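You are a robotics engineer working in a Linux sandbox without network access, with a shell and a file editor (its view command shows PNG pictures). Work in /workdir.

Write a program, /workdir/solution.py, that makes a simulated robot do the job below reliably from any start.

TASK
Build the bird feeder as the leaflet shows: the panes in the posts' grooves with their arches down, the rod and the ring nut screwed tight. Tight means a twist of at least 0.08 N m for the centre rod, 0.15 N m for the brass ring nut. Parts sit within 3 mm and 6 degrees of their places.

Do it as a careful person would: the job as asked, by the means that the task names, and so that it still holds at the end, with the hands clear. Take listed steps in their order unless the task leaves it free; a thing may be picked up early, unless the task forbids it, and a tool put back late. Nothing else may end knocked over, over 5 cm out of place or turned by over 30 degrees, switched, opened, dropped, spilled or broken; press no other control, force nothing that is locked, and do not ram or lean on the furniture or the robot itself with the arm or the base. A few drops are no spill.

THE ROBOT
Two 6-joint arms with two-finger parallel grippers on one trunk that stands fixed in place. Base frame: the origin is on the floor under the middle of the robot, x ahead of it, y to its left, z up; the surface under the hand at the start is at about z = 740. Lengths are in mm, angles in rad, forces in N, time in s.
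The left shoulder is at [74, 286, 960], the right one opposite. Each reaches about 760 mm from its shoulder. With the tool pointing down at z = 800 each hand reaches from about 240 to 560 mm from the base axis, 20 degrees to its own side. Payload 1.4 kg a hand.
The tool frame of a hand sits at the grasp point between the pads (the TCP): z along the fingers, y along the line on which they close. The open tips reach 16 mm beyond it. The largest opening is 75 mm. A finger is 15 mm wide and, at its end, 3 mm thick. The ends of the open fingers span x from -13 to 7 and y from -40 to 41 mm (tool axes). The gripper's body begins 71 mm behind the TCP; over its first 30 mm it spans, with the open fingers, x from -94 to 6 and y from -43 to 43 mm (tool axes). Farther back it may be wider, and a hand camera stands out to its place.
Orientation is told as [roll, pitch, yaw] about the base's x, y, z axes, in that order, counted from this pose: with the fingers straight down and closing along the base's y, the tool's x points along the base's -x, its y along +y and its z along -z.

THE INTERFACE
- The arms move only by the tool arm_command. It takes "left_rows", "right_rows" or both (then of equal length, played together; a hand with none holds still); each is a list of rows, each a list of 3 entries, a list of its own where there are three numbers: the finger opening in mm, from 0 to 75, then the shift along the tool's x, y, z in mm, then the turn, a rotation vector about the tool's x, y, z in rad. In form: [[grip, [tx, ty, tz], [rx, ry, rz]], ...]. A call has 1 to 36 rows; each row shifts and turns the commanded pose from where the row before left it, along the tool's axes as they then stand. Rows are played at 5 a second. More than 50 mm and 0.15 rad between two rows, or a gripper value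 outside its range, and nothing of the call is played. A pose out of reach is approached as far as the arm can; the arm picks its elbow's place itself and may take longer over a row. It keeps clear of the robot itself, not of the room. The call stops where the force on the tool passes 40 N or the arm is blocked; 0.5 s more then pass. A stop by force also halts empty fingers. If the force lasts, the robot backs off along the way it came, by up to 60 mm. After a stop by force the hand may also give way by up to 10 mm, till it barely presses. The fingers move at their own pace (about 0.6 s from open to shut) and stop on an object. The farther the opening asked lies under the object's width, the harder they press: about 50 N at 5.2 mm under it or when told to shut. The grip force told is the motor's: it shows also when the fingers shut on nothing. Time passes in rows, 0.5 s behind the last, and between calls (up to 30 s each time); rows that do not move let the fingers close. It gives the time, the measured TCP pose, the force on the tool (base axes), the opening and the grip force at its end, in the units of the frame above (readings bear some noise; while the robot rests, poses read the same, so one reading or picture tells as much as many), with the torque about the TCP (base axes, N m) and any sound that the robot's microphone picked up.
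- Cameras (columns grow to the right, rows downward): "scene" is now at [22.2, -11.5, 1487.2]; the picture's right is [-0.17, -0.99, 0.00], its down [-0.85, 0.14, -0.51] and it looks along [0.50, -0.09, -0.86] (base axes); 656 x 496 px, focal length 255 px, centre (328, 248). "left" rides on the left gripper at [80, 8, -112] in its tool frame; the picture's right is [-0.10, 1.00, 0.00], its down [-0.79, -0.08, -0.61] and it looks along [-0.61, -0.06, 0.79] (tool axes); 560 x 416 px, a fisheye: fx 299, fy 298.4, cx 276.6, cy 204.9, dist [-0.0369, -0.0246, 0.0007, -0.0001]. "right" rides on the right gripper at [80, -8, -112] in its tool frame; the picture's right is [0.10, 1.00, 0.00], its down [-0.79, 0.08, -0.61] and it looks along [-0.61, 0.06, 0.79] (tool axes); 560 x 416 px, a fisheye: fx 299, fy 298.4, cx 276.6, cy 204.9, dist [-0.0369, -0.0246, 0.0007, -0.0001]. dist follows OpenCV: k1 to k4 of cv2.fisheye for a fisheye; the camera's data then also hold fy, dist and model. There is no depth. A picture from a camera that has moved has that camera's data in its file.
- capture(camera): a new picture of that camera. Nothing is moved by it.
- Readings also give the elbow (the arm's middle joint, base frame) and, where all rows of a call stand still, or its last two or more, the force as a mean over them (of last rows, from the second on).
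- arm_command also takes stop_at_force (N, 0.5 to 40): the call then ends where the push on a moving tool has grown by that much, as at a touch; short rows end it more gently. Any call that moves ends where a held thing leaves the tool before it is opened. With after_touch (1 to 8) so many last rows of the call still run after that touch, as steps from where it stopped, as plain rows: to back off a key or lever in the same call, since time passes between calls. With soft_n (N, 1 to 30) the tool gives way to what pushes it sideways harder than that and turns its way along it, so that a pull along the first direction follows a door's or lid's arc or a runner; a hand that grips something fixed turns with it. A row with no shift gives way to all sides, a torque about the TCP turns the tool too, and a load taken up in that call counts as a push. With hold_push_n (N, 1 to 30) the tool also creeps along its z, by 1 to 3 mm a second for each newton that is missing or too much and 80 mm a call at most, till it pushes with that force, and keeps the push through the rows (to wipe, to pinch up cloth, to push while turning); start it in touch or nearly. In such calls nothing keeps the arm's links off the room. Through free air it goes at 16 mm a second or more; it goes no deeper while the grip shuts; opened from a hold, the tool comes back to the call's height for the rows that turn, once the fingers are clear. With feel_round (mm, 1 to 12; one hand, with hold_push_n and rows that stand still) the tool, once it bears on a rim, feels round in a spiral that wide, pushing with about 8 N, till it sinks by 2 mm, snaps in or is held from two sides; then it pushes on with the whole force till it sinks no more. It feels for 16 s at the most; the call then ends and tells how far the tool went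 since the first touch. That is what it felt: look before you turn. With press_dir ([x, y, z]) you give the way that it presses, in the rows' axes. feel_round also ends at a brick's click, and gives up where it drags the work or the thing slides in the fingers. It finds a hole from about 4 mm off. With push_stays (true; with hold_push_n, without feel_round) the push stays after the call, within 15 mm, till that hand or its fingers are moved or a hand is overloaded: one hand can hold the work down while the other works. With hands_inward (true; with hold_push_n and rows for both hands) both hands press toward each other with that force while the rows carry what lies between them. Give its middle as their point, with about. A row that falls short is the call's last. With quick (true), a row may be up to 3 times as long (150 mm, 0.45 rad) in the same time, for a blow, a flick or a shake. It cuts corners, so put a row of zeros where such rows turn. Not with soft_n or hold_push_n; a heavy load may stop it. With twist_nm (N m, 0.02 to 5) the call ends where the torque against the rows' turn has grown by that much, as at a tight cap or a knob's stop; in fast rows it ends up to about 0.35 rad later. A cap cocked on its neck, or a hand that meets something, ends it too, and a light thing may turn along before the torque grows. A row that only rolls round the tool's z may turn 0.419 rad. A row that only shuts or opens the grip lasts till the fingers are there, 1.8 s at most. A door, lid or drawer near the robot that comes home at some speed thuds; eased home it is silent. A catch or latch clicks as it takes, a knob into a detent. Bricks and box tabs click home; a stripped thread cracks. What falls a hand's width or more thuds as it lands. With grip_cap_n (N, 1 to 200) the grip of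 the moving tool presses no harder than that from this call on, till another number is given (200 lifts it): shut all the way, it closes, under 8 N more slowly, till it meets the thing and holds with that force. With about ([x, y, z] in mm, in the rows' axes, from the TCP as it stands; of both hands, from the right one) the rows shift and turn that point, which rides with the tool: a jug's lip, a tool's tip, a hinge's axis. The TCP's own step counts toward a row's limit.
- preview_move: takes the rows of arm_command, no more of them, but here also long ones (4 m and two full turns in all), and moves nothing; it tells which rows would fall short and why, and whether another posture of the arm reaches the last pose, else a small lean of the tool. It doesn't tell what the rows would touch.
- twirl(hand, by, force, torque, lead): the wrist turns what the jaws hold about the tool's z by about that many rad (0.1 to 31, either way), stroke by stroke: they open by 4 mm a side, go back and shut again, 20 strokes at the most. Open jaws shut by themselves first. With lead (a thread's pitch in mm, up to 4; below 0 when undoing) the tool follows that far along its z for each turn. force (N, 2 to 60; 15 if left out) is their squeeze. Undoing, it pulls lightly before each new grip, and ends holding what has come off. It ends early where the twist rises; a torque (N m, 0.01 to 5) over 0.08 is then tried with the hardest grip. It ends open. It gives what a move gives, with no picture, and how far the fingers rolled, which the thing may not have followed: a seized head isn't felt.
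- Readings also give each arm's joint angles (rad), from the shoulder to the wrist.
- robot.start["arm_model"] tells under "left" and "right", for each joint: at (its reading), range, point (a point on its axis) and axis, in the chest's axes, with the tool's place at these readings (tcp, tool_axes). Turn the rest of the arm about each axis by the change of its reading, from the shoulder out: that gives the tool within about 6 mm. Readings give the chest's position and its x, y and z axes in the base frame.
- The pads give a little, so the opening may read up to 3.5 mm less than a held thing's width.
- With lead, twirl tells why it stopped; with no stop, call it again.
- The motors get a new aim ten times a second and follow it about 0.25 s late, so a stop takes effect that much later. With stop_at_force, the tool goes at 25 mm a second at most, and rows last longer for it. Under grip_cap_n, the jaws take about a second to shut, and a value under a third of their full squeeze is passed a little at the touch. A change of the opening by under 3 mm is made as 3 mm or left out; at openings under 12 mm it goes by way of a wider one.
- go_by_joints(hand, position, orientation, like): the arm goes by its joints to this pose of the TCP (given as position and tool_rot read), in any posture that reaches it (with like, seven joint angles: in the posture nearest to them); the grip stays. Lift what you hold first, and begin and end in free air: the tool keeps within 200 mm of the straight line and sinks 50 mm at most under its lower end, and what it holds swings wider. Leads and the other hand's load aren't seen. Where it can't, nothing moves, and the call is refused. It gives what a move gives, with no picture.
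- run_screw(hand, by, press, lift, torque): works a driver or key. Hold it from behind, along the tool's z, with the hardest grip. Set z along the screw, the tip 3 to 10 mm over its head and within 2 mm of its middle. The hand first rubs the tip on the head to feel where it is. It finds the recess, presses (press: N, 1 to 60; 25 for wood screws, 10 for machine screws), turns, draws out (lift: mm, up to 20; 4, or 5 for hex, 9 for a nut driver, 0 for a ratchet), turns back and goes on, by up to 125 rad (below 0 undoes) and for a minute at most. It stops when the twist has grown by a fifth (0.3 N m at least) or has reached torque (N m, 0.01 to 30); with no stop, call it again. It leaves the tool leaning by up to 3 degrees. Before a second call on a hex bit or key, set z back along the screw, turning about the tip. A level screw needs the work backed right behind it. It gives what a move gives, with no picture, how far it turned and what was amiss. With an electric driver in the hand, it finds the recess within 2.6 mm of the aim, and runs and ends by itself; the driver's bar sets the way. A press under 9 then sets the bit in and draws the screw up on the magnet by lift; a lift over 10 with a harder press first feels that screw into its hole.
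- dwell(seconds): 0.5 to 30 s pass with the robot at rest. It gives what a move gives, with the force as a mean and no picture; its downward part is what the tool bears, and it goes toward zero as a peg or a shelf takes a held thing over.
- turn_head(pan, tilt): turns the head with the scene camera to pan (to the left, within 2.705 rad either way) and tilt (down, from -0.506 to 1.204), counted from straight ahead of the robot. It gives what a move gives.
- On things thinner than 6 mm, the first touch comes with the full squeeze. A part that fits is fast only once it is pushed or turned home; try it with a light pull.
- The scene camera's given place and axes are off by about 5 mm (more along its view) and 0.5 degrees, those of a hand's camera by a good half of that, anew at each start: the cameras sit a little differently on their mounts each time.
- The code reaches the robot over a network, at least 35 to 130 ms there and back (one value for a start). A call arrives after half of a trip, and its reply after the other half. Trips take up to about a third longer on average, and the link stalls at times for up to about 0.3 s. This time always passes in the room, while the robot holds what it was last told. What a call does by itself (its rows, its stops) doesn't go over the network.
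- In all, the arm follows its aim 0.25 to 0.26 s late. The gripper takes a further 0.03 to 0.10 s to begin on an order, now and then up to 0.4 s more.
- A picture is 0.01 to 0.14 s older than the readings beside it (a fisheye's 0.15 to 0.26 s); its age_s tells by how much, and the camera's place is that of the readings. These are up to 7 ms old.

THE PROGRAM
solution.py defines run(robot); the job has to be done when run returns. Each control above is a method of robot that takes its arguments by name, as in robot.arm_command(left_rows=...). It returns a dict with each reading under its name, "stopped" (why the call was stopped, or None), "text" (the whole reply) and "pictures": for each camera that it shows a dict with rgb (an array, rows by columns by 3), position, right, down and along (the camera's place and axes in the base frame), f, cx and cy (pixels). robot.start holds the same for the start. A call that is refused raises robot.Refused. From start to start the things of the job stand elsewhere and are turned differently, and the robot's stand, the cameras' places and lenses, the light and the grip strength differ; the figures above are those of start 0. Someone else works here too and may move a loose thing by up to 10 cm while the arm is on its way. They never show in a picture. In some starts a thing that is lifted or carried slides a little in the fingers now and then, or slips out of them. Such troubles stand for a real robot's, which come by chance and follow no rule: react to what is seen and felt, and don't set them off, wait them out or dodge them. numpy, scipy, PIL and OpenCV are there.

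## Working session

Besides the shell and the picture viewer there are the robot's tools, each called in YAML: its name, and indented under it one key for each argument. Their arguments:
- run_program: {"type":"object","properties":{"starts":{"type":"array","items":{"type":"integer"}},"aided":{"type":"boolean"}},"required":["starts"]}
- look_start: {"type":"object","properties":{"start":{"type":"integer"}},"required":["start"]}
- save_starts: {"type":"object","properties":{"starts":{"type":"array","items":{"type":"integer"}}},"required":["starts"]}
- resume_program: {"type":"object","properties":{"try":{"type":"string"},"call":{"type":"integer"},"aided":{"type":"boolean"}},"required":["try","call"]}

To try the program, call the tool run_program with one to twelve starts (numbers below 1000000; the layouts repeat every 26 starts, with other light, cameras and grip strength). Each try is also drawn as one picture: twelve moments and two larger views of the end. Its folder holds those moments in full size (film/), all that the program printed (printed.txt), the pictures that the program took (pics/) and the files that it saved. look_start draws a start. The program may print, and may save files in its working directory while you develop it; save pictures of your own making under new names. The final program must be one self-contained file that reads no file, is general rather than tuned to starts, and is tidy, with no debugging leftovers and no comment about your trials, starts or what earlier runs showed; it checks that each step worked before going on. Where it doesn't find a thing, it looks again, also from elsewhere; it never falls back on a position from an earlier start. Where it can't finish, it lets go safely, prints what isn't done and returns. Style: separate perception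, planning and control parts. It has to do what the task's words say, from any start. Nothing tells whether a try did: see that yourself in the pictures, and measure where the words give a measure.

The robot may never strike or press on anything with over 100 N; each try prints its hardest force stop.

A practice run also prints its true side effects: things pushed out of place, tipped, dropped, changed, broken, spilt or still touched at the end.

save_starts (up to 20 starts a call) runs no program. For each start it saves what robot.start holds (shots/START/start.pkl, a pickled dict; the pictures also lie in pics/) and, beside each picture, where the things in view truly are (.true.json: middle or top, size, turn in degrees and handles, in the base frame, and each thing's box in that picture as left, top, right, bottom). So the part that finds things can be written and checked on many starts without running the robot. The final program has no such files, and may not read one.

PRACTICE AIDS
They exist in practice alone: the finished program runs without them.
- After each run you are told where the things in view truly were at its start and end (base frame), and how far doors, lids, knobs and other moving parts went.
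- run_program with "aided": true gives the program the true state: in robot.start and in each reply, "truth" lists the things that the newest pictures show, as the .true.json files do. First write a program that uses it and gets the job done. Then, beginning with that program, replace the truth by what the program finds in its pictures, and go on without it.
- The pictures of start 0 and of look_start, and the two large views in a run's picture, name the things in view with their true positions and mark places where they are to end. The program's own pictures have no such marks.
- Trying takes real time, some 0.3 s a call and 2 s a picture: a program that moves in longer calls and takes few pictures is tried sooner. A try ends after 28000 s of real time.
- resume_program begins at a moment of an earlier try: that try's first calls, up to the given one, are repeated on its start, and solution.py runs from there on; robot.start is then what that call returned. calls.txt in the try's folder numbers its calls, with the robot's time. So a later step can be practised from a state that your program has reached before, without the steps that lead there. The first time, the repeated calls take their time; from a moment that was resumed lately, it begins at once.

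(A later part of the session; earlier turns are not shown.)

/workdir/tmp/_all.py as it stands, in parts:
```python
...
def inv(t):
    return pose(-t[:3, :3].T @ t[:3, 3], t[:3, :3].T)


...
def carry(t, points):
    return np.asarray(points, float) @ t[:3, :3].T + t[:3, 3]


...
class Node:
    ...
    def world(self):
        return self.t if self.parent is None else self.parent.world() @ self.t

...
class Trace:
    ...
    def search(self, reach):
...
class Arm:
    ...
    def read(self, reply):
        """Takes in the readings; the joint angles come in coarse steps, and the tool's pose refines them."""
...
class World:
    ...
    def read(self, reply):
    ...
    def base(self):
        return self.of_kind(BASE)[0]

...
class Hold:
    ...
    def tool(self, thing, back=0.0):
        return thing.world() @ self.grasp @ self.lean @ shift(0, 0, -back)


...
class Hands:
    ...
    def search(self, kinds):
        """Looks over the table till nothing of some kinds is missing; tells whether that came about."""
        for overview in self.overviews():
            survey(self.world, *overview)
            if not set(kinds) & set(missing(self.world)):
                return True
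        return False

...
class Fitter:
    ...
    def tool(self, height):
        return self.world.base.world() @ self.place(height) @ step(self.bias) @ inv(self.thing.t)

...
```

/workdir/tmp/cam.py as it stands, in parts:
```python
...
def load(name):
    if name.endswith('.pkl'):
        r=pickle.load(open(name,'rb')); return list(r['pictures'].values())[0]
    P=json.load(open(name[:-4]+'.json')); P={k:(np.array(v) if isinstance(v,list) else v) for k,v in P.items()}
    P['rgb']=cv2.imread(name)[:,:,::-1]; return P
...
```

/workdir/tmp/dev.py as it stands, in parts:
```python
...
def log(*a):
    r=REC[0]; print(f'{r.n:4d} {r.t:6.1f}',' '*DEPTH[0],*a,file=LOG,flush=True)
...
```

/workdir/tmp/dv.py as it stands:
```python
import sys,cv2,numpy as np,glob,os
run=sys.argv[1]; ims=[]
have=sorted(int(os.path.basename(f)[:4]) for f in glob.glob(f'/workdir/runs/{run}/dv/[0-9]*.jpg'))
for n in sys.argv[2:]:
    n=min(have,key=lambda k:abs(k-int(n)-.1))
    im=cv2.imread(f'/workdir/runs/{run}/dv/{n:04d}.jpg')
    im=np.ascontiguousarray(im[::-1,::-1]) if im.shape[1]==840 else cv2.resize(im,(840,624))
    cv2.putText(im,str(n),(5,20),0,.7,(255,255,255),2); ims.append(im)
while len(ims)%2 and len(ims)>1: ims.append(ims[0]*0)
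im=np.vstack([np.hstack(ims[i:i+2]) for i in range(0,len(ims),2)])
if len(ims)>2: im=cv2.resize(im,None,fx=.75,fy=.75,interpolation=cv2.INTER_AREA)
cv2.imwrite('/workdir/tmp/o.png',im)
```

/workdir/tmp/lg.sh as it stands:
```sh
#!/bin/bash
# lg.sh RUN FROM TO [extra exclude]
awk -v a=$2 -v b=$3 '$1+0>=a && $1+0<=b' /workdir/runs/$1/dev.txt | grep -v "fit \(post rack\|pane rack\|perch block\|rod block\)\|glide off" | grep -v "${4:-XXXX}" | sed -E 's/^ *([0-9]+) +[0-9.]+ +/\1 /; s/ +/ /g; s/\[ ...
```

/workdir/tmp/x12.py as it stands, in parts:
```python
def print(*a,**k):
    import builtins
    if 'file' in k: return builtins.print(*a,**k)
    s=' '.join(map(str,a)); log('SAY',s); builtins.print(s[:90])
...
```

```bash
cd /workdir/tmp; cat > f5.py <<'EOF'
import re,glob,numpy as np,sys
from cp import *
np.set_printoptions(precision=1,suppress=True,linewidth=200)
for d in sorted(sum([glob.glob(f'../runs/{a}*/dev.txt') for a in sys.argv[1:]],[])):
    rounds=[];on=0
    for l in open(d):
        if ' tighten' in l: rounds.append([])
        if 'CHECKPOINT rod' in l: n=int(l.split()[0]); break
        m=re.search(r'grip \((\S+)\) (\w+) tcp\[(.*?)\] gap([\d.]+)',l)
        if rounds and m:
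            if m.group(1)=='0': a=np.array(m.group(3).split(),float); g=float(m.group(4)); side=m.group(2); c=int(l.split()[0])
            else: b=np.array(m.group(3).split(),float)
        m=re.search(r'stroke (\d+) twist (\S+).* z (\S+)',l)
        if m: rounds[-1].append((*a,*b,g,float(m.group(2)),float(m.group(3)),c))
    run=d.split('/')[2]
    job=load(run,n); base=job.world.base.t[:3,3]
    import pickle
    f=open(f'../runs/{run}/log.pkl','rb'); R=[]
    while len(R)<=n:
        x=pickle.load(f); x[2].pop('pictures',0); R.append(x[2])
    for i,r in enumerate(rounds):
        r=np.array(r[(11 if i==0 else 0):] or r[-1:]); m=r.mean(0); c=int(r[-1,9])
        arm=job.world.left if side=='left' else job.world.right
        out=[]
        for k in (c,c+1):
            arm.read(R[k]); t=inv(arm.tool.world()); out+=[carry(t,base+Z*186)[[0,2]],round(t[0,2],3),round(t[1,2],3),arm.gap]
        print(run[2:],side[0],len(r),'tw %.3f gap %.2f zest %.1f tcpz %.1f'%(m[7],m[6],m[8],m[2]),*out,'q6 %.1f'%arm.q[5])
EOF
cat cp.py | head -30; OMP_NUM_THREADS=1 python3 f5.py 032 034 2>&1 | sort -k5,5 | cut -c1-170
```

```text
from lib import *
import lib,_all
def restore(path):
    class U(pickle.Unpickler):
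        def persistent_load(s,k):
            if k[0]=='robot': return None
            if k[0]=='cls': return getattr(_all,k[1])
            o=getattr(_all,k[0])
            return o if len(k)==1 else o.shape if k[1]=='shape' else SEATS[o][k[1]]
    return U(open('/workdir/runs/'+path,'rb')).load()
def views(run,cp,first,pick):
    """yield (call, world, view) for chosen calls with the checkpoint's estimate; first = call number of log entry 0"""
    W=restore(f'{run}/cp{cp:04d}.pkl').world
    for i,(n,kw,r,tag) in enumerate(load(run)):
        if 'left_position' in r: W.read(r)
        if n=='capture' and i+first in pick: yield i+first,W,W.view(kw['camera'],r['pictures'][kw['camera']])
def zoom(view,things,W,point,half=60,scale=5,marks=True):
    c=view.project(point); x0,y0=np.clip(np.rint(c-half).astype(int),0,view.size-2*half)
    im=cv2.resize(view.rgb[y0:y0+2*half,x0:x0+2*half,::-1].astype(np.uint8),None,fx=scale,fy=scale,interpolation=cv2.INTER_CUBIC)
    for t in things:
        for u in Trace(view,t,W.blinds()).pixels: cv2.circle(im,tuple(np.rint(((u-(x0,y0)+.5)*scale-.5)*16).astype(int)),16,(0,255,0),-1,cv2.LINE_AA,4)
    return np.ascontiguousarray(im[::-1,::-1])
    job=load(run,n); base=job.world.base.t[:3,3]
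  File "/workdir/tmp/f5.py", line 16, in <module>
Traceback (most recent call last):
TypeError: load() takes 1 positional argument but 2 were given
```

```bash
cd /workdir/tmp; sed -i "s|job=load(run,n)|job=restore(f'{run}/cp{n:04d}.pkl')|" f5.py; OMP_NUM_THREADS=1 python3 f5.py 032 034 2>&1 | sort -k5,5 | cut -c1-170
```

```text
4_start68 l 14 tw 0.052 gap 12.90 zest -0.3 tcpz 913.5 [ -2.  -12.3] -0.005 -0.005 12.9 [ -0.4 -12.6] -0.011 0.004 12.6 q6 -1.6
2_start30 r 14 tw 0.057 gap 12.80 zest -0.3 tcpz 912.9 [ -3.9 -12.9] -0.002 -0.001 12.8 [ -0.8 -12.9] -0.013 0.002 12.6 q6 1.4
4_start68 l 25 tw 0.059 gap 12.84 zest -0.2 tcpz 912.1 [ -2.5 -13.5] -0.004 -0.01 12.9 [  0.2 -13.8] -0.003 0.006 12.6 q6 -1.6
4_start68 l 25 tw 0.066 gap 12.83 zest -0.4 tcpz 912.1 [ -3.5 -13.9] 0.001 -0.014 12.9 [ -1. -14.] -0.008 0.002 12.9 q6 -1.5
4_start69 l 25 tw 0.072 gap 12.90 zest -0.1 tcpz 912.3 [ -1.1 -12.7] 0.0 -0.003 12.9 [  0.3 -12.9] 0.002 -0.002 12.6 q6 -1.5
2_start30 r 12 tw 0.081 gap 12.80 zest -0.1 tcpz 912.2 [ -1.7 -11.4] -0.001 -0.003 12.8 [ -0.4 -11.7] -0.004 -0.001 12.6 q6 1.4
4_start59 r 11 tw 0.081 gap 12.83 zest -0.3 tcpz 912.0 [ -2.  -12.5] -0.001 0.001 12.9 [ -0.7 -12.8] -0.014 0.009 12.5 q6 1.4
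4_start69 l 14 tw 0.081 gap 12.90 zest -0.0 tcpz 912.6 [ -2.4 -13.1] 0.006 -0.005 12.9 [  0.1 -13.3] -0.0 0.002 12.6 q6 -1.5
4_start44 l 7 tw 0.093 gap 12.90 zest -0.5 tcpz 913.3 [ -3.3 -13.2] 0.0 -0.002 12.9 [ -0.6 -13.2] -0.005 0.007 12.9 q6 -1.6
4_start68 l 7 tw 0.099 gap 12.64 zest -0.4 tcpz 912.4 [ -0.7 -13.4] -0.002 0.001 12.6 [ -1.2 -13.5] -0.008 -0.003 12.9 q6 -1.5
2_start27 l 4 tw 0.102 gap 12.73 zest -0.5 tcpz 913.4 [ -1.8 -12.2] 0.002 -0.002 12.7 [ -0.7 -12.7] -0.015 -0.001 12.7 q6 -1.5
4_start62 r 1 tw 0.104 gap 12.60 zest -0.7 tcpz 912.0 [ -2.8 -14. ] -0.002 -0.002 12.6 [ -2.5 -14.1] -0.014 0.008 12.9 q6 1.7
2_start32 r 2 tw 0.119 gap 12.50 zest -0.3 tcpz 912.6 [ -0.3 -12.7] -0.0 -0.004 12.5 [ -1. -13.] -0.023 0.016 12.8 q6 1.6
2_start35 l 2 tw 0.134 gap 12.80 zest -0.2 tcpz 911.3 [ -2.  -15.1] 0.004 0.004 12.8 [ -1.1 -14.8] -0.009 -0.003 12.8 q6 -1.4
4_start54 l 1 tw 0.135 gap 12.70 zest -0.6 tcpz 913.4 [ -1.4 -12.9] -0.002 0.0 12.7 [ -0.1 -12.8] -0.011 0.004 12.5 q6 -1.4
4_start52 l 2 tw 0.146 gap 12.70 zest -0.3 tcpz 911.2 [ -2.3 -15.3] 0.002 -0.002 12.7 [ -1.1 -15.1] -0.013 0.008 12.7 q6 -1.6
2_start31 l 2 tw 0.153 gap 12.80 zest -0.2 tcpz 912.7 [ -3.  -14.3] 0.0 -0.001 12.8 [ -0.1 -14.1] -0.017 0.009 12.6 q6 -1.6
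2_start39 r 1 tw 0.154 gap 12.50 zest 0.2 tcpz 913.7 [ -1.5 -11.9] 0.002 -0.005 12.5 [ -0.5 -11.8] -0.014 0.004 12.8 q6 1.6
4_start64 l 1 tw 0.157 gap 12.80 zest -0.5 tcpz 912.9 [ -0.2 -13.3] -0.003 -0.0 12.8 [ -1.7 -13.3] -0.014 0.007 12.8 q6 -1.6
2_start43 l 2 tw 0.159 gap 12.90 zest -0.3 tcpz 911.5 [ -2.7 -12.9] 0.001 0.003 13.0 [ -0.6 -12.9] -0.006 0.003 12.5 q6 -1.6
2_start33 r 1 tw 0.166 gap 12.70 zest -0.2 tcpz 914.4 [ -0.6 -11.6] -0.003 -0.005 12.7 [ -2.  -12.1] -0.019 0.017 13.0 q6 1.7
4_start45 l 1 tw 0.168 gap 12.80 zest -0.3 tcpz 913.1 [ -1.8 -13.2] 0.004 -0.0 12.8 [  0.1 -12.9] -0.015 0.011 12.5 q6 -1.5
2_start41 l 1 tw 0.172 gap 12.90 zest -0.6 tcpz 913.2 [ -3.2 -13. ] -0.0 -0.005 12.9 [  0.2 -13. ] -0.003 0.002 12.7 q6 -1.6
2_start34 l 2 tw 0.173 gap 12.60 zest -0.6 tcpz 912.6 [ -0.3 -13.2] 0.005 0.002 12.6 [  0.5 -13.4] -0.007 -0.001 12.8 q6 -1.6
2_start40 l 1 tw 0.176 gap 12.60 zest -0.5 tcpz 913.3 [ -1.5 -12.6] 0.001 0.004 12.6 [ -0.  -12.7] -0.005 0.004 12.8 q6 -1.6
4_start63 l 1 tw 0.188 gap 12.50 zest -0.3 tcpz 912.5 [ -0.9 -13.8] -0.002 -0.003 12.5 [ -0.5 -13.6] -0.005 0.009 12.8 q6 -1.4
2_start42 l 1 tw 0.204 gap 12.70 zest -0.2 tcpz 911.8 [ -1.6 -14.3] -0.001 -0.001 12.7 [ -0.  -14.5] -0.003 0.007 12.6 q6 -1.5
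4_start55 l 1 tw 0.205 gap 12.60 zest -0.2 tcpz 912.6 [ -1.1 -13.8] 0.004 0.001 12.6 [  0.1 -14. ] -0.006 0.0 12.6 q6 -1.5
4_start66 l 1 tw 0.255 gap 12.60 zest -0.4 tcpz 911.3 [ -1.2 -14.7] -0.0 -0.001 12.6 [ -0.1 -14.5] -0.006 0.001 12.8 q6 -1.6
4_start69 l 3 tw 0.267 gap 12.60 zest -0.4 tcpz 913.4 [ -0.7 -12.1] -0.004 0.002 12.6 [ -0.9 -12.2] -0.0 -0.002 12.6 q6 -1.7
```

```bash
cd /workdir/tmp; for s in 66 59 62 69; do echo == $s; grep -B3 "TROUBLE.*stopped: out of reach" ../runs/034_start$s/dev.txt | grep -v " fit" | cut -c1-140 | sed 's/  */ /g'; done; cat > f6.py <<'EOF'
import pickle,sys,re,numpy as np
np.set_printoptions(precision=2,suppress=True,linewidth=200)
for s in sys.argv[1:]:
    f=open(f'../runs/{s}/log.pkl','rb'); n=0; prev=None
    while 1:
        try: x=pickle.load(f)
        except EOFError: break
        t=x[2].get('text','')
        if 'out of reach' in t:
            side='left' if 'left_rows' in x[1] else 'right'
            print(s[-2:],n,len(x[1][side+'_rows']),np.array(prev[side+'_joint angles'])[[0,1,3,4,5,6]],'->',np.array(x[2][side+'_joint angles'])[[0,1,3,4,5,6]],[l[:230] for l in t.split('\n') if 'out of reach' in l])
        if 'left_joint angles' in x[2]: prev=x[2]
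        n+=1
EOF
python3 f6.py 034_start66 034_start59 034_start62 034_start69 032_start33; python3 -c "
import pickle
x=pickle.load(open('../runs/034_start66/log.pkl','rb')); print(x[2]['arm_model']['right']['range'])"
```

```text
== 66
 198 450.0 probe 161.00
 201 453.1 -> True h 155.5 err[-0.08 -0.01][ 5. 1. -2.] bias[-0.4 1.7 1.7]
 201 453.1 descend 15.00
 204 458.5 TROUBLE the right arm stopped: out of reach
--
 230 520.3 probe 161.00
 233 523.1 -> True h 155.1 err[0.44 0.19][ 3. -1. -1.] bias[-1.1 0.1 -0.6]
 233 523.1 descend 15.00
 236 528.4 TROUBLE the right arm stopped: out of reach
--
1152 2273.9 hand_over left [0.85 0.69 1.32 0.79 1.23 0.52] right[-10. 0. 100.]z[ 0.68 0. -0.73]
1153 2280.6 close_on right[-10. 0. 100.]z[ 0.68 0. -0.73] pane
1155 2288.7 TROUBLE the right arm stopped: out of reach
== 59
 756 1526.1 let_go left 23.90
 757 1527.0 grip (31.90) left tcp[ 361.4 -176.7 928.5] gap31.9 F 0.1 M -0.04 -0.03 spring -0.0
 758 1528.4 glide off [ 1.3 -2. -0.3] [0. 1. 2.]
 758 1528.4 TROUBLE the left arm stopped: out of reach
== 62
 67 152.2 let_go right 25.80
 68 153.0 grip (33.80) right tcp[ 418.9 -560.5 910. ] gap34.0 F 0.1 M 0.27 0.27 spring 0.01
 69 154.5 glide off [1.1 0.4 1.7] [-2. -1. 2.]
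 69 154.5 TROUBLE the right arm stopped: out of reach
--
 197 463.9 probe 161.00
 200 467.0 -> True h 155.1 err[-0.04 -0.17][ 4. -2. 2.] bias[-1. -0.7 0.3]
 200 467.0 descend 15.00
 205 476.6 TROUBLE the right arm stopped: out of reach
== 69
 390 1015.5 probe 161.00
 393 1018.5 -> True h 154.3 err[1.27 0.62][-1. -1. 2.] bias[ 0.8 -0.1 -1.1]
 393 1018.5 descend 15.00
 398 1027.9 TROUBLE the right arm stopped: out of reach
--
1145 2952.9 descend 28.50
1146 2954.6 -> None h 30.3 err[ 0.31 -1.43][ 2. -1. 3.] bias[-0.2 0.9 0. ]
1146 2954.6 align 13.50 [0. 0.]
1147 2955.4 TROUBLE the right arm stopped: out of reach
66 204 7 [0.62 0.64 1.55 0.73 0.79 1.76] -> [0.62 0.66 1.58 0.68 0.79 1.76] ['right hand out of reach, approached as far as the arm can: row 5 (row 5: the arm would meet the other arm; short by 5.0 mm and 0.0 rad)']
66 236 7 [0.62 0.65 1.55 0.73 0.79 1.76] -> [0.63 0.66 1.58 0.67 0.79 1.76] ['right hand out of reach, approached as far as the arm can: row 4 (row 4: the arm would meet the other arm; short by 3.0 mm and 0.0 rad)']
66 1154 32 [-1.    0.01  1.54  1.35  1.57  0.  ] -> [1.72 0.01 2.16 1.04 2.52 0.08] ["right hand out of reach, approached as far as the arm can: row 28 (row 28: the arm would meet the robot's body; short by 11.0 mm and 0.017 rad)"]
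59 756 4 [ 1.04  0.48  2.   -0.44  1.49 -1.35] -> [ 1.04  0.52  1.97 -0.44  1.5  -1.35] ['left hand out of reach, approached as far as the arm can: row 2 (row 2: the arm would meet the other arm; short by 3.0 mm and 0.0 rad)']
62 67 3 [-0.7   0.58  1.35  1.19  1.62  2.  ] -> [-0.7   0.58  1.35  1.19  1.62  2.  ] ['right hand out of reach, approached as far as the arm can: row 1 (row 1: joint 6 at its end (1 is at the shoulder); short by 3.0 mm and 0.017 rad)']
62 205 5 [ 0.54  0.45  2.09  0.15  0.61 -1.17] -> [ 0.54  0.49  2.1   0.1   0.61 -1.17] ['right hand out of reach, approached as far as the arm can: row 4 (row 4: the arm would meet the other arm; short by 5.0 mm and 0.0 rad)']
62 353 27 [ 1.34 -0.02  2.1   0.96  2.07  1.06] -> [ 1.25 -0.31  2.    1.11  2.04  1.33] ['left hand out of reach, approached as far as the arm can: row 6 (row 6: the arm would meet the other arm; short by 4.0 mm and 0.017 rad)']
69 398 5 [ 0.66  0.47  2.09 -0.06  0.66 -0.77] -> [ 0.66  0.52  2.11 -0.12  0.66 -0.77] ['right hand out of reach, approached as far as the arm can: row 4 (row 4: the arm would meet the other arm; short by 5.0 mm and 0.0 rad)']
69 1147 10 [ 0.29  0.84  2.42 -1.27  0.35  1.22] -> [ 0.29  0.84  2.42 -1.27  0.35  1.22] ['right hand out of reach, approached as far as the arm can: row 1 (row 1: the arm would meet the other arm; short by 9.0 mm and 0.0 rad)']
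33 298 20 [-1.01  0.    1.56  1.35  1.56 -0.01] -> [ 0.98 -0.7   2.25  1.04  2.03  1.29] ['left hand out of reach, approached as far as the arm can: row 14 (row 14: the arm would meet the other arm; short by 3.0 mm and 0.017 rad)']
33 300 14 [ 0.72 -0.72  2.17  1.09  1.97  1.01] -> [ 0.87 -0.7   2.19  1.07  2.02  1.05] ['left hand out of reach, approached as far as the arm can: row 2 (row 2: the arm would meet the other arm; short by 4.0 mm and 0.017 rad)']
33 685 4 [ 0.66  0.17  2.62 -0.85  1.95 -1.23] -> [ 0.66  0.19  2.6  -0.86  1.95 -1.23] ['left hand out of reach, approached as far as the arm can: row 2 (row 2: the arm would meet the other arm; short by 7.0 mm and 0.0 rad)']
33 688 34 [ 0.69  0.09  2.68 -0.85  1.98 -1.23] -> [ 0.61  0.07  2.64 -0.67  1.97 -1.17] ['left hand out of reach, approached as far as the arm can: row 3 (row 3: the arm would meet the other arm; short by 16.0 mm and 0.07 rad)']
[[-2.58309, 3.01942], [-1.53589, 2.05949], [0.0, 0.0], [0.03491, 3.05433], [-1.53589, 1.53589], [0.03491, 3.10669], [-2.05949, 2.05949]]
```

```bash
cd /workdir/tmp; grep -v " fit\|glide off\| grip \|->\|probe\|descend\|align\|stroke\|close_on\|let_go\|advance\|install\|TROUBLE\|check_hold\|2 shots\|track_down" ../runs/034_start66/dev.txt | awk '$1>=560' | cut -c1-130 | sed 's/  */ /g' | head -100
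```

```text
 562 1128.2 run_in_grooves
 570 1139.2 leave
 573 1141.5 rival pane 9 [ 0.64 -2.24 1.7 0.02 -0. 0.01]
 574 1141.5 CHECKPOINT pane
 574 1141.5 bring pane ([45. -0. 25.])
 574 1141.5 take right[ 10. -0. 100.]z[-0.68 0. -0.73] pane
 584 1162.0 approach
 593 1180.3 SHOWN pane 0.88
 596 1183.7 run_in_grooves
 604 1194.6 leave
 607 1197.0 rival pane 6 [ 0.01 -2.09 0.81 0.01 -0. 0. ]
 608 1197.0 CHECKPOINT pane
 608 1197.0 bring pane ([ -0. -45. 25.])
 608 1197.0 take right[ 10. -0. 100.]z[-0.68 0. -0.73] pane
 617 1215.7 approach
 629 1241.3 SHOWN pane 0.83
 632 1244.6 run_in_grooves
 640 1255.8 leave
 644 1258.4 CHECKPOINT pane
 644 1258.4 review
 644 1258.4 inspect (post,post,post,post,pane,pane,pane,pane,cup,cup)
 669 1326.5 LIKELY post 5 shots share 0.81 merit 322 lead 5 [464. 41. 772.] [ 0.04 0.87 -0.48]
 675 1344.1 LIKELY post 8 shots share 0.80 merit 514 lead 6 [464. 41. 772.] [ 0.04 0.88 -0.48]
 675 1344.1 SAY A post has been knocked out of its place.
 685 1370.3 LIKELY post 5 shots share 0.81 merit 243 lead 3 [299. 25. 815.] [ 0.26 -0.01 -0.96]
 691 1385.8 LIKELY post 8 shots share 0.86 merit 501 lead 23 [299. 25. 815.] [ 0.27 -0. -0.96]
 691 1385.8 SAY A post has been knocked out of its place.
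 701 1413.2 LIKELY pane 5 shots share 0.92 merit 296 lead 188 [344. 26. 812.] [ 0. -0.28 0.96]
 711 1437.2 LIKELY pane 5 shots share 0.73 merit 189 lead 153 [344. 143. 813.] [-0.02 0.27 0.96]
 711 1437.2 SAY A pane has been knocked out of its place.
 721 1464.1 LIKELY pane 5 shots share 0.93 merit 360 lead 169 [396. 84. 814.] [ 0. -0.16 0.99]
 721 1464.1 take right[ 10. -0. 100.]z[-0.68 0. -0.73] pane
 730 1487.2 put_down right [ 277.8 -106. 754.6]
 735 1501.7 CHECKPOINT frame
 735 1501.7 find pane
 745 1523.0 LIKELY pane 5 shots share 0.78 merit 350 lead 160 [ 286. -153. 742.] [-0. 1. 0.01]
 745 1523.0 take left[ -5. 0. 101.]z[ 0.56 0. -0.83] pane
 754 1543.9 put_down left [575.3 572.3 747. ]
 758 1556.1 CHECKPOINT post
 758 1556.1 find pane
 768 1576.5 LIKELY pane 5 shots share 0.72 merit 291 lead 125 [573. 494. 744.] [-0.01 -1. -0. ]
 768 1576.5 take left[ -1. 0. 100.]z[ 0. -0. -1.] pane
 775 1587.6 put_down left [461.2 315.7 741.3]
 779 1599.7 CHECKPOINT post
 779 1599.7 find pane
 789 1617.3 LIKELY pane 5 shots share 0.75 merit 338 lead 178 [422. 349. 743.] [-0.01 -1. 0.02]
 789 1617.3 take right[ -1. 0. 100.]z[ 0. -0. -1.] pane
 798 1635.9 put_down right [ 334.1 -387.2 741.4]
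 802 1646.8 CHECKPOINT post
 802 1646.8 find pane
 812 1665.5 LIKELY pane 5 shots share 0.85 merit 404 lead 191 [ 334. -339. 742.] [0.01 1. 0. ]
 812 1665.5 bring post ([-45. -45. 25.])
 812 1665.5 take left[ 0. 13. 30.]z[ 0. -0.83 0.56] post
 820 1682.5 hand_over left [ 0.74 0.51 1.67 -0.15 1.41 -0.34] right[-3. 0. 86.]z[ 0.72 0. -0.7 ]
 829 1699.0 approach
 838 1716.8 SHOWN post 0.93
 843 1722.0 leave
 847 1724.7 CHECKPOINT post
 847 1724.7 bring post ([-45. 45. 25.])
 847 1724.7 take left[ 3. 0. 13.]z[-0.3 0. 0.96] post
 855 1741.8 hand_over left [ 0.42 0.64 1.72 -0.71 0.82 1.16] right[ 0. -3. 86.]z[ 0. 0.72 -0.7 ]
 864 1757.6 approach
 874 1779.7 SHOWN post 0.89
 879 1785.0 leave
 883 1787.3 CHECKPOINT post
 883 1787.3 bring pane ([ 0. 45. 25.])
 883 1787.3 take left[-28. 17. 5.]z[ 0. -1. 0.] pane
 892 1806.3 hand_over left [ 1.06 0.61 1.71 -0.08 1.76 0.25] right[-10. 0. 100.]z[ 0.68 0. -0.73]
 901 1820.8 approach
 913 1850.2 SHOWN pane 0.92
 916 1853.4 run_in_grooves
 924 1864.4 leave
 927 1866.7 rival pane 6 [ 0.08 2.54 1.93 -0.01 0. 0.02]
 928 1866.7 CHECKPOINT pane
 928 1866.7 bring pane ([ -0. -45. 25.])
 928 1866.7 take right[28. 17. 2.]z[-0. -1. 0.] pane
 936 1885.7 hand_over right [-0.09 0.42 1.71 1.13 0.75 -0.04] left[-10. 0. 100.]z[ 0.68 0. -0.73]
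 945 1905.0 approach
 967 1942.9 SHOWN pane 0.89
 970 1946.2 run_in_grooves
 978 1957.3 leave
 982 1959.6 CHECKPOINT pane
 982 1959.6 bring pane ([-45. 0. 25.])
 982 1959.6 take left[ 28. -17. 2.]z[0. 1. 0.] pane
 983 1967.5 READY parks left
 992 1982.8 hand_over left [ 0.94 0.7 1.89 -1.01 2.19 1.71] right[-10. 0. 100.]z[ 0.68 0. -0.73]
1001 2000.0 approach
1019 2036.9 SHOWN pane 0.89
1022 2040.2 run_in_grooves
1028 2047.7 rival post 7 [-0.15 0.22 -0.8 0.06 -0. -0. ]
1030 2051.4 leave
1034 2054.1 CHECKPOINT pane
1034 2054.1 bring pane ([45. -0. 25.])
1034 2054.1 take left[ 28. -18. 7.]z[ 0. 0.83 -0.56] pane
1042 2074.4 SAY Trying again: the fingers shut to 0 mm on the pane
1042 2074.4 bring pane ([45. -0. 25.])
1042 2074.4 find pane left
1044 2077.8 take left[ 28. -18. 7.]z[ 0. 0.83 -0.56] pane
1051 2089.4 SAY Trying again: the left arm stopped: stopped in row 1 (left hand): the held thing left the tool; the commanded pos
1051 2089.4 find pane
```

```bash
cd /workdir/tmp; ./lg.sh 034_start66 596 657 "fit base\|rack\|block\|fit cup\|fit+" | cut -c1-120 | awk '{ if ($2=="fit") printf "%s %s%s %s %s | ", $1,$3,$4,$5,$6; else print "\n" $0 }' | grep -v '^$' | cut -c1-420; python3 dv.py 034_start66 606 607 619 621 637 638 643 644 647
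```

```text
596 -> True h 94.3 err[-0.43 -1.35][-5 -2 3] bias[-0.4 0.5 -3.1]
596 run_in_grooves
596 descend 90.00
597 -> None h 91.3 err[-0.32 -1.58][-5 -1 3] bias[-0.2 1.5 -3.1]
598 descend 45
600 -> None h 43.9 err[0.06 0.72][-2 -4 3] bias[-0.9 0.9 -3.1]
602 -> None h 44.0 err[0.62 0.64][1 -5 4] bias[-0.9 0.9 -3.1]
602 descend 1.00
604 -> None h 1.4 err[-0.58 -1.75][-4 2 5] bias[-0.2 2.2 -3.1]
604 leave
604 let_go right 2.90
605 grip (10.90) right tcp[335.8 128.8 866.8] gap11.0 F 0.0 M 0.04 -0.02 spring 0.0
607 rival pane 6 [0.01 -2.09 0.81 0.01 -0 0 ]
607 paneL n17 sh0.74/0.86 | 607 postL n74 sh0.51/0.51 | 607 postL n46 sh0.88/0.83 | 608 paneR n15 sh0.71/0.77 | 608 postR n34 sh0.65/0.67 | 608 postR n62 sh0.87/0.81 | 
608 -> None h -0.2 err[0.03 -0.64][2 3 -0] bias[-0.2 2.2 -3.1]
608 CHECKPOINT pane
608 advance
608 install (pane)
608 bring pane ([-0 -45 25])
608 take right[10 -0 100]z[-0.68 0 -0.73] pane
609 close_on right[10 -0 100]z[-0.68 0 -0.73] pane
611 paneR n70 sh0.84/0.75 | 
614 grip (0,200.00) right tcp[525.8 -305.7 847.5] gap1.9 F 53.8 M -0.02 -0.06 spring 0.0
617 paneR n85 sh0.85/0.76 | 617 paneR n85 sh0.85/0.76 | 
617 approach
620 paneR n71 sh0.65/0.59 | 620 paneR n71 sh0.65/0.59 | 620 paneR n70 sh0.64/0.59 | 620 postR n47 sh0.85/0.81 | 622 paneL n25 sh0.68/0.73 | 622 paneL n25 sh0.68/0.73 | 622 paneL n25 sh0.68/0.73 | 622 postL n63 sh0.17/0.14 | 622 postL n47 sh0.68/0.72 | 
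622 -> None h 142.4 err[4.04 1.41][14 -28 -3] bias[0 0 0]
622 descend 117.50
623 -> None h 118.7 err[-1.02 -1.76][-3 -1 3] bias[0.6 1 0 ]
623 align 102.50 [0 0]
628 paneR n63 sh0.68/0.63 | 628 paneR n63 sh0.68/0.63 | 628 paneR n64 sh0.69/0.63 | 628 postR n50 sh0.75/0.71 | 629 paneL n65 sh0.83/0.83 | 629 paneL n65 sh0.83/0.83 | 629 paneL n65 sh0.83/0.83 | 629 postL n56 sh0.19/0.13 | 629 postL n46 sh0.73/0.75 | 
629 -> None h 102.8 err[-0.02 0.34][4 8 -2] bias[1 -0.1 -0.4]
629 check_hold
629 SHOWN pane 0.83
629 probe 100.00
632 -> True h 93.8 err[0.95 -0.87][1 -3 -2] bias[1 -0.1 -0.4]
632 run_in_grooves
632 descend 90.00
633 -> None h 90.7 err[0.22 -0.06][4 -0 -2] bias[0.8 -0.1 -0.4]
634 descend 45
636 -> None h 47.1 err[-0.5 0.36][5 3 1] bias[0.7 0.3 -0.5]
638 -> None h 47.2 err[-0.57 0.35][5 3 1] bias[0.7 0.3 -0.5]
638 descend 1.00
640 -> None h 2.0 err[-0.76 -0.19][-5 4 -3] bias[1.3 1.4 -0.6]
640 leave
640 let_go right 2.90
641 grip (10.90) right tcp[389.8 74.2 867.5] gap11.0 F 0.1 M -0.03 -0.03 spring -0.02
643 paneL n17 sh0.48/0.50 | 643 postL n33 sh0.00/0.00 | 643 postL n35 sh0.15/0.13 | 644 paneR n12 sh0.17/0.19 | 644 postR n60 sh0.14/0.11 | 644 postR n51 sh0.33/0.27 | 
644 -> None h 0.9 err[-0.01 0.28][-10 6 -26] bias[1.3 1.4 -0.6]
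644 CHECKPOINT pane
644 advance
644 review
644 inspect (post,post,post,post,pane,pane,pane,pane,cup,cup)
647 postL n18 sh0.17/0.20 | 647 postL n66 sh0.12/0.08 | 647 postL n58 sh0.05/0.03 | 647 postL n81 sh0.02/0.01 | 647 paneL n16 sh0.00/0.00 | 647 paneL n18 sh0.67/0.77 | 647 paneL n13 sh0.00/0.00 | 647 paneL n15 sh0.24/0.26 | 649 postL n83 sh0.13/0.16 | 649 postL n20 sh0.00/0.00 | 649 postL n10 sh0.00/0.00 | 649 postL n64 sh0.17/0.12 | 649 paneL n41 sh0.21/0.35 | 649 paneL n36 sh0.86/0.89 | 649 paneL n29 sh0.00/0.00 | 
```

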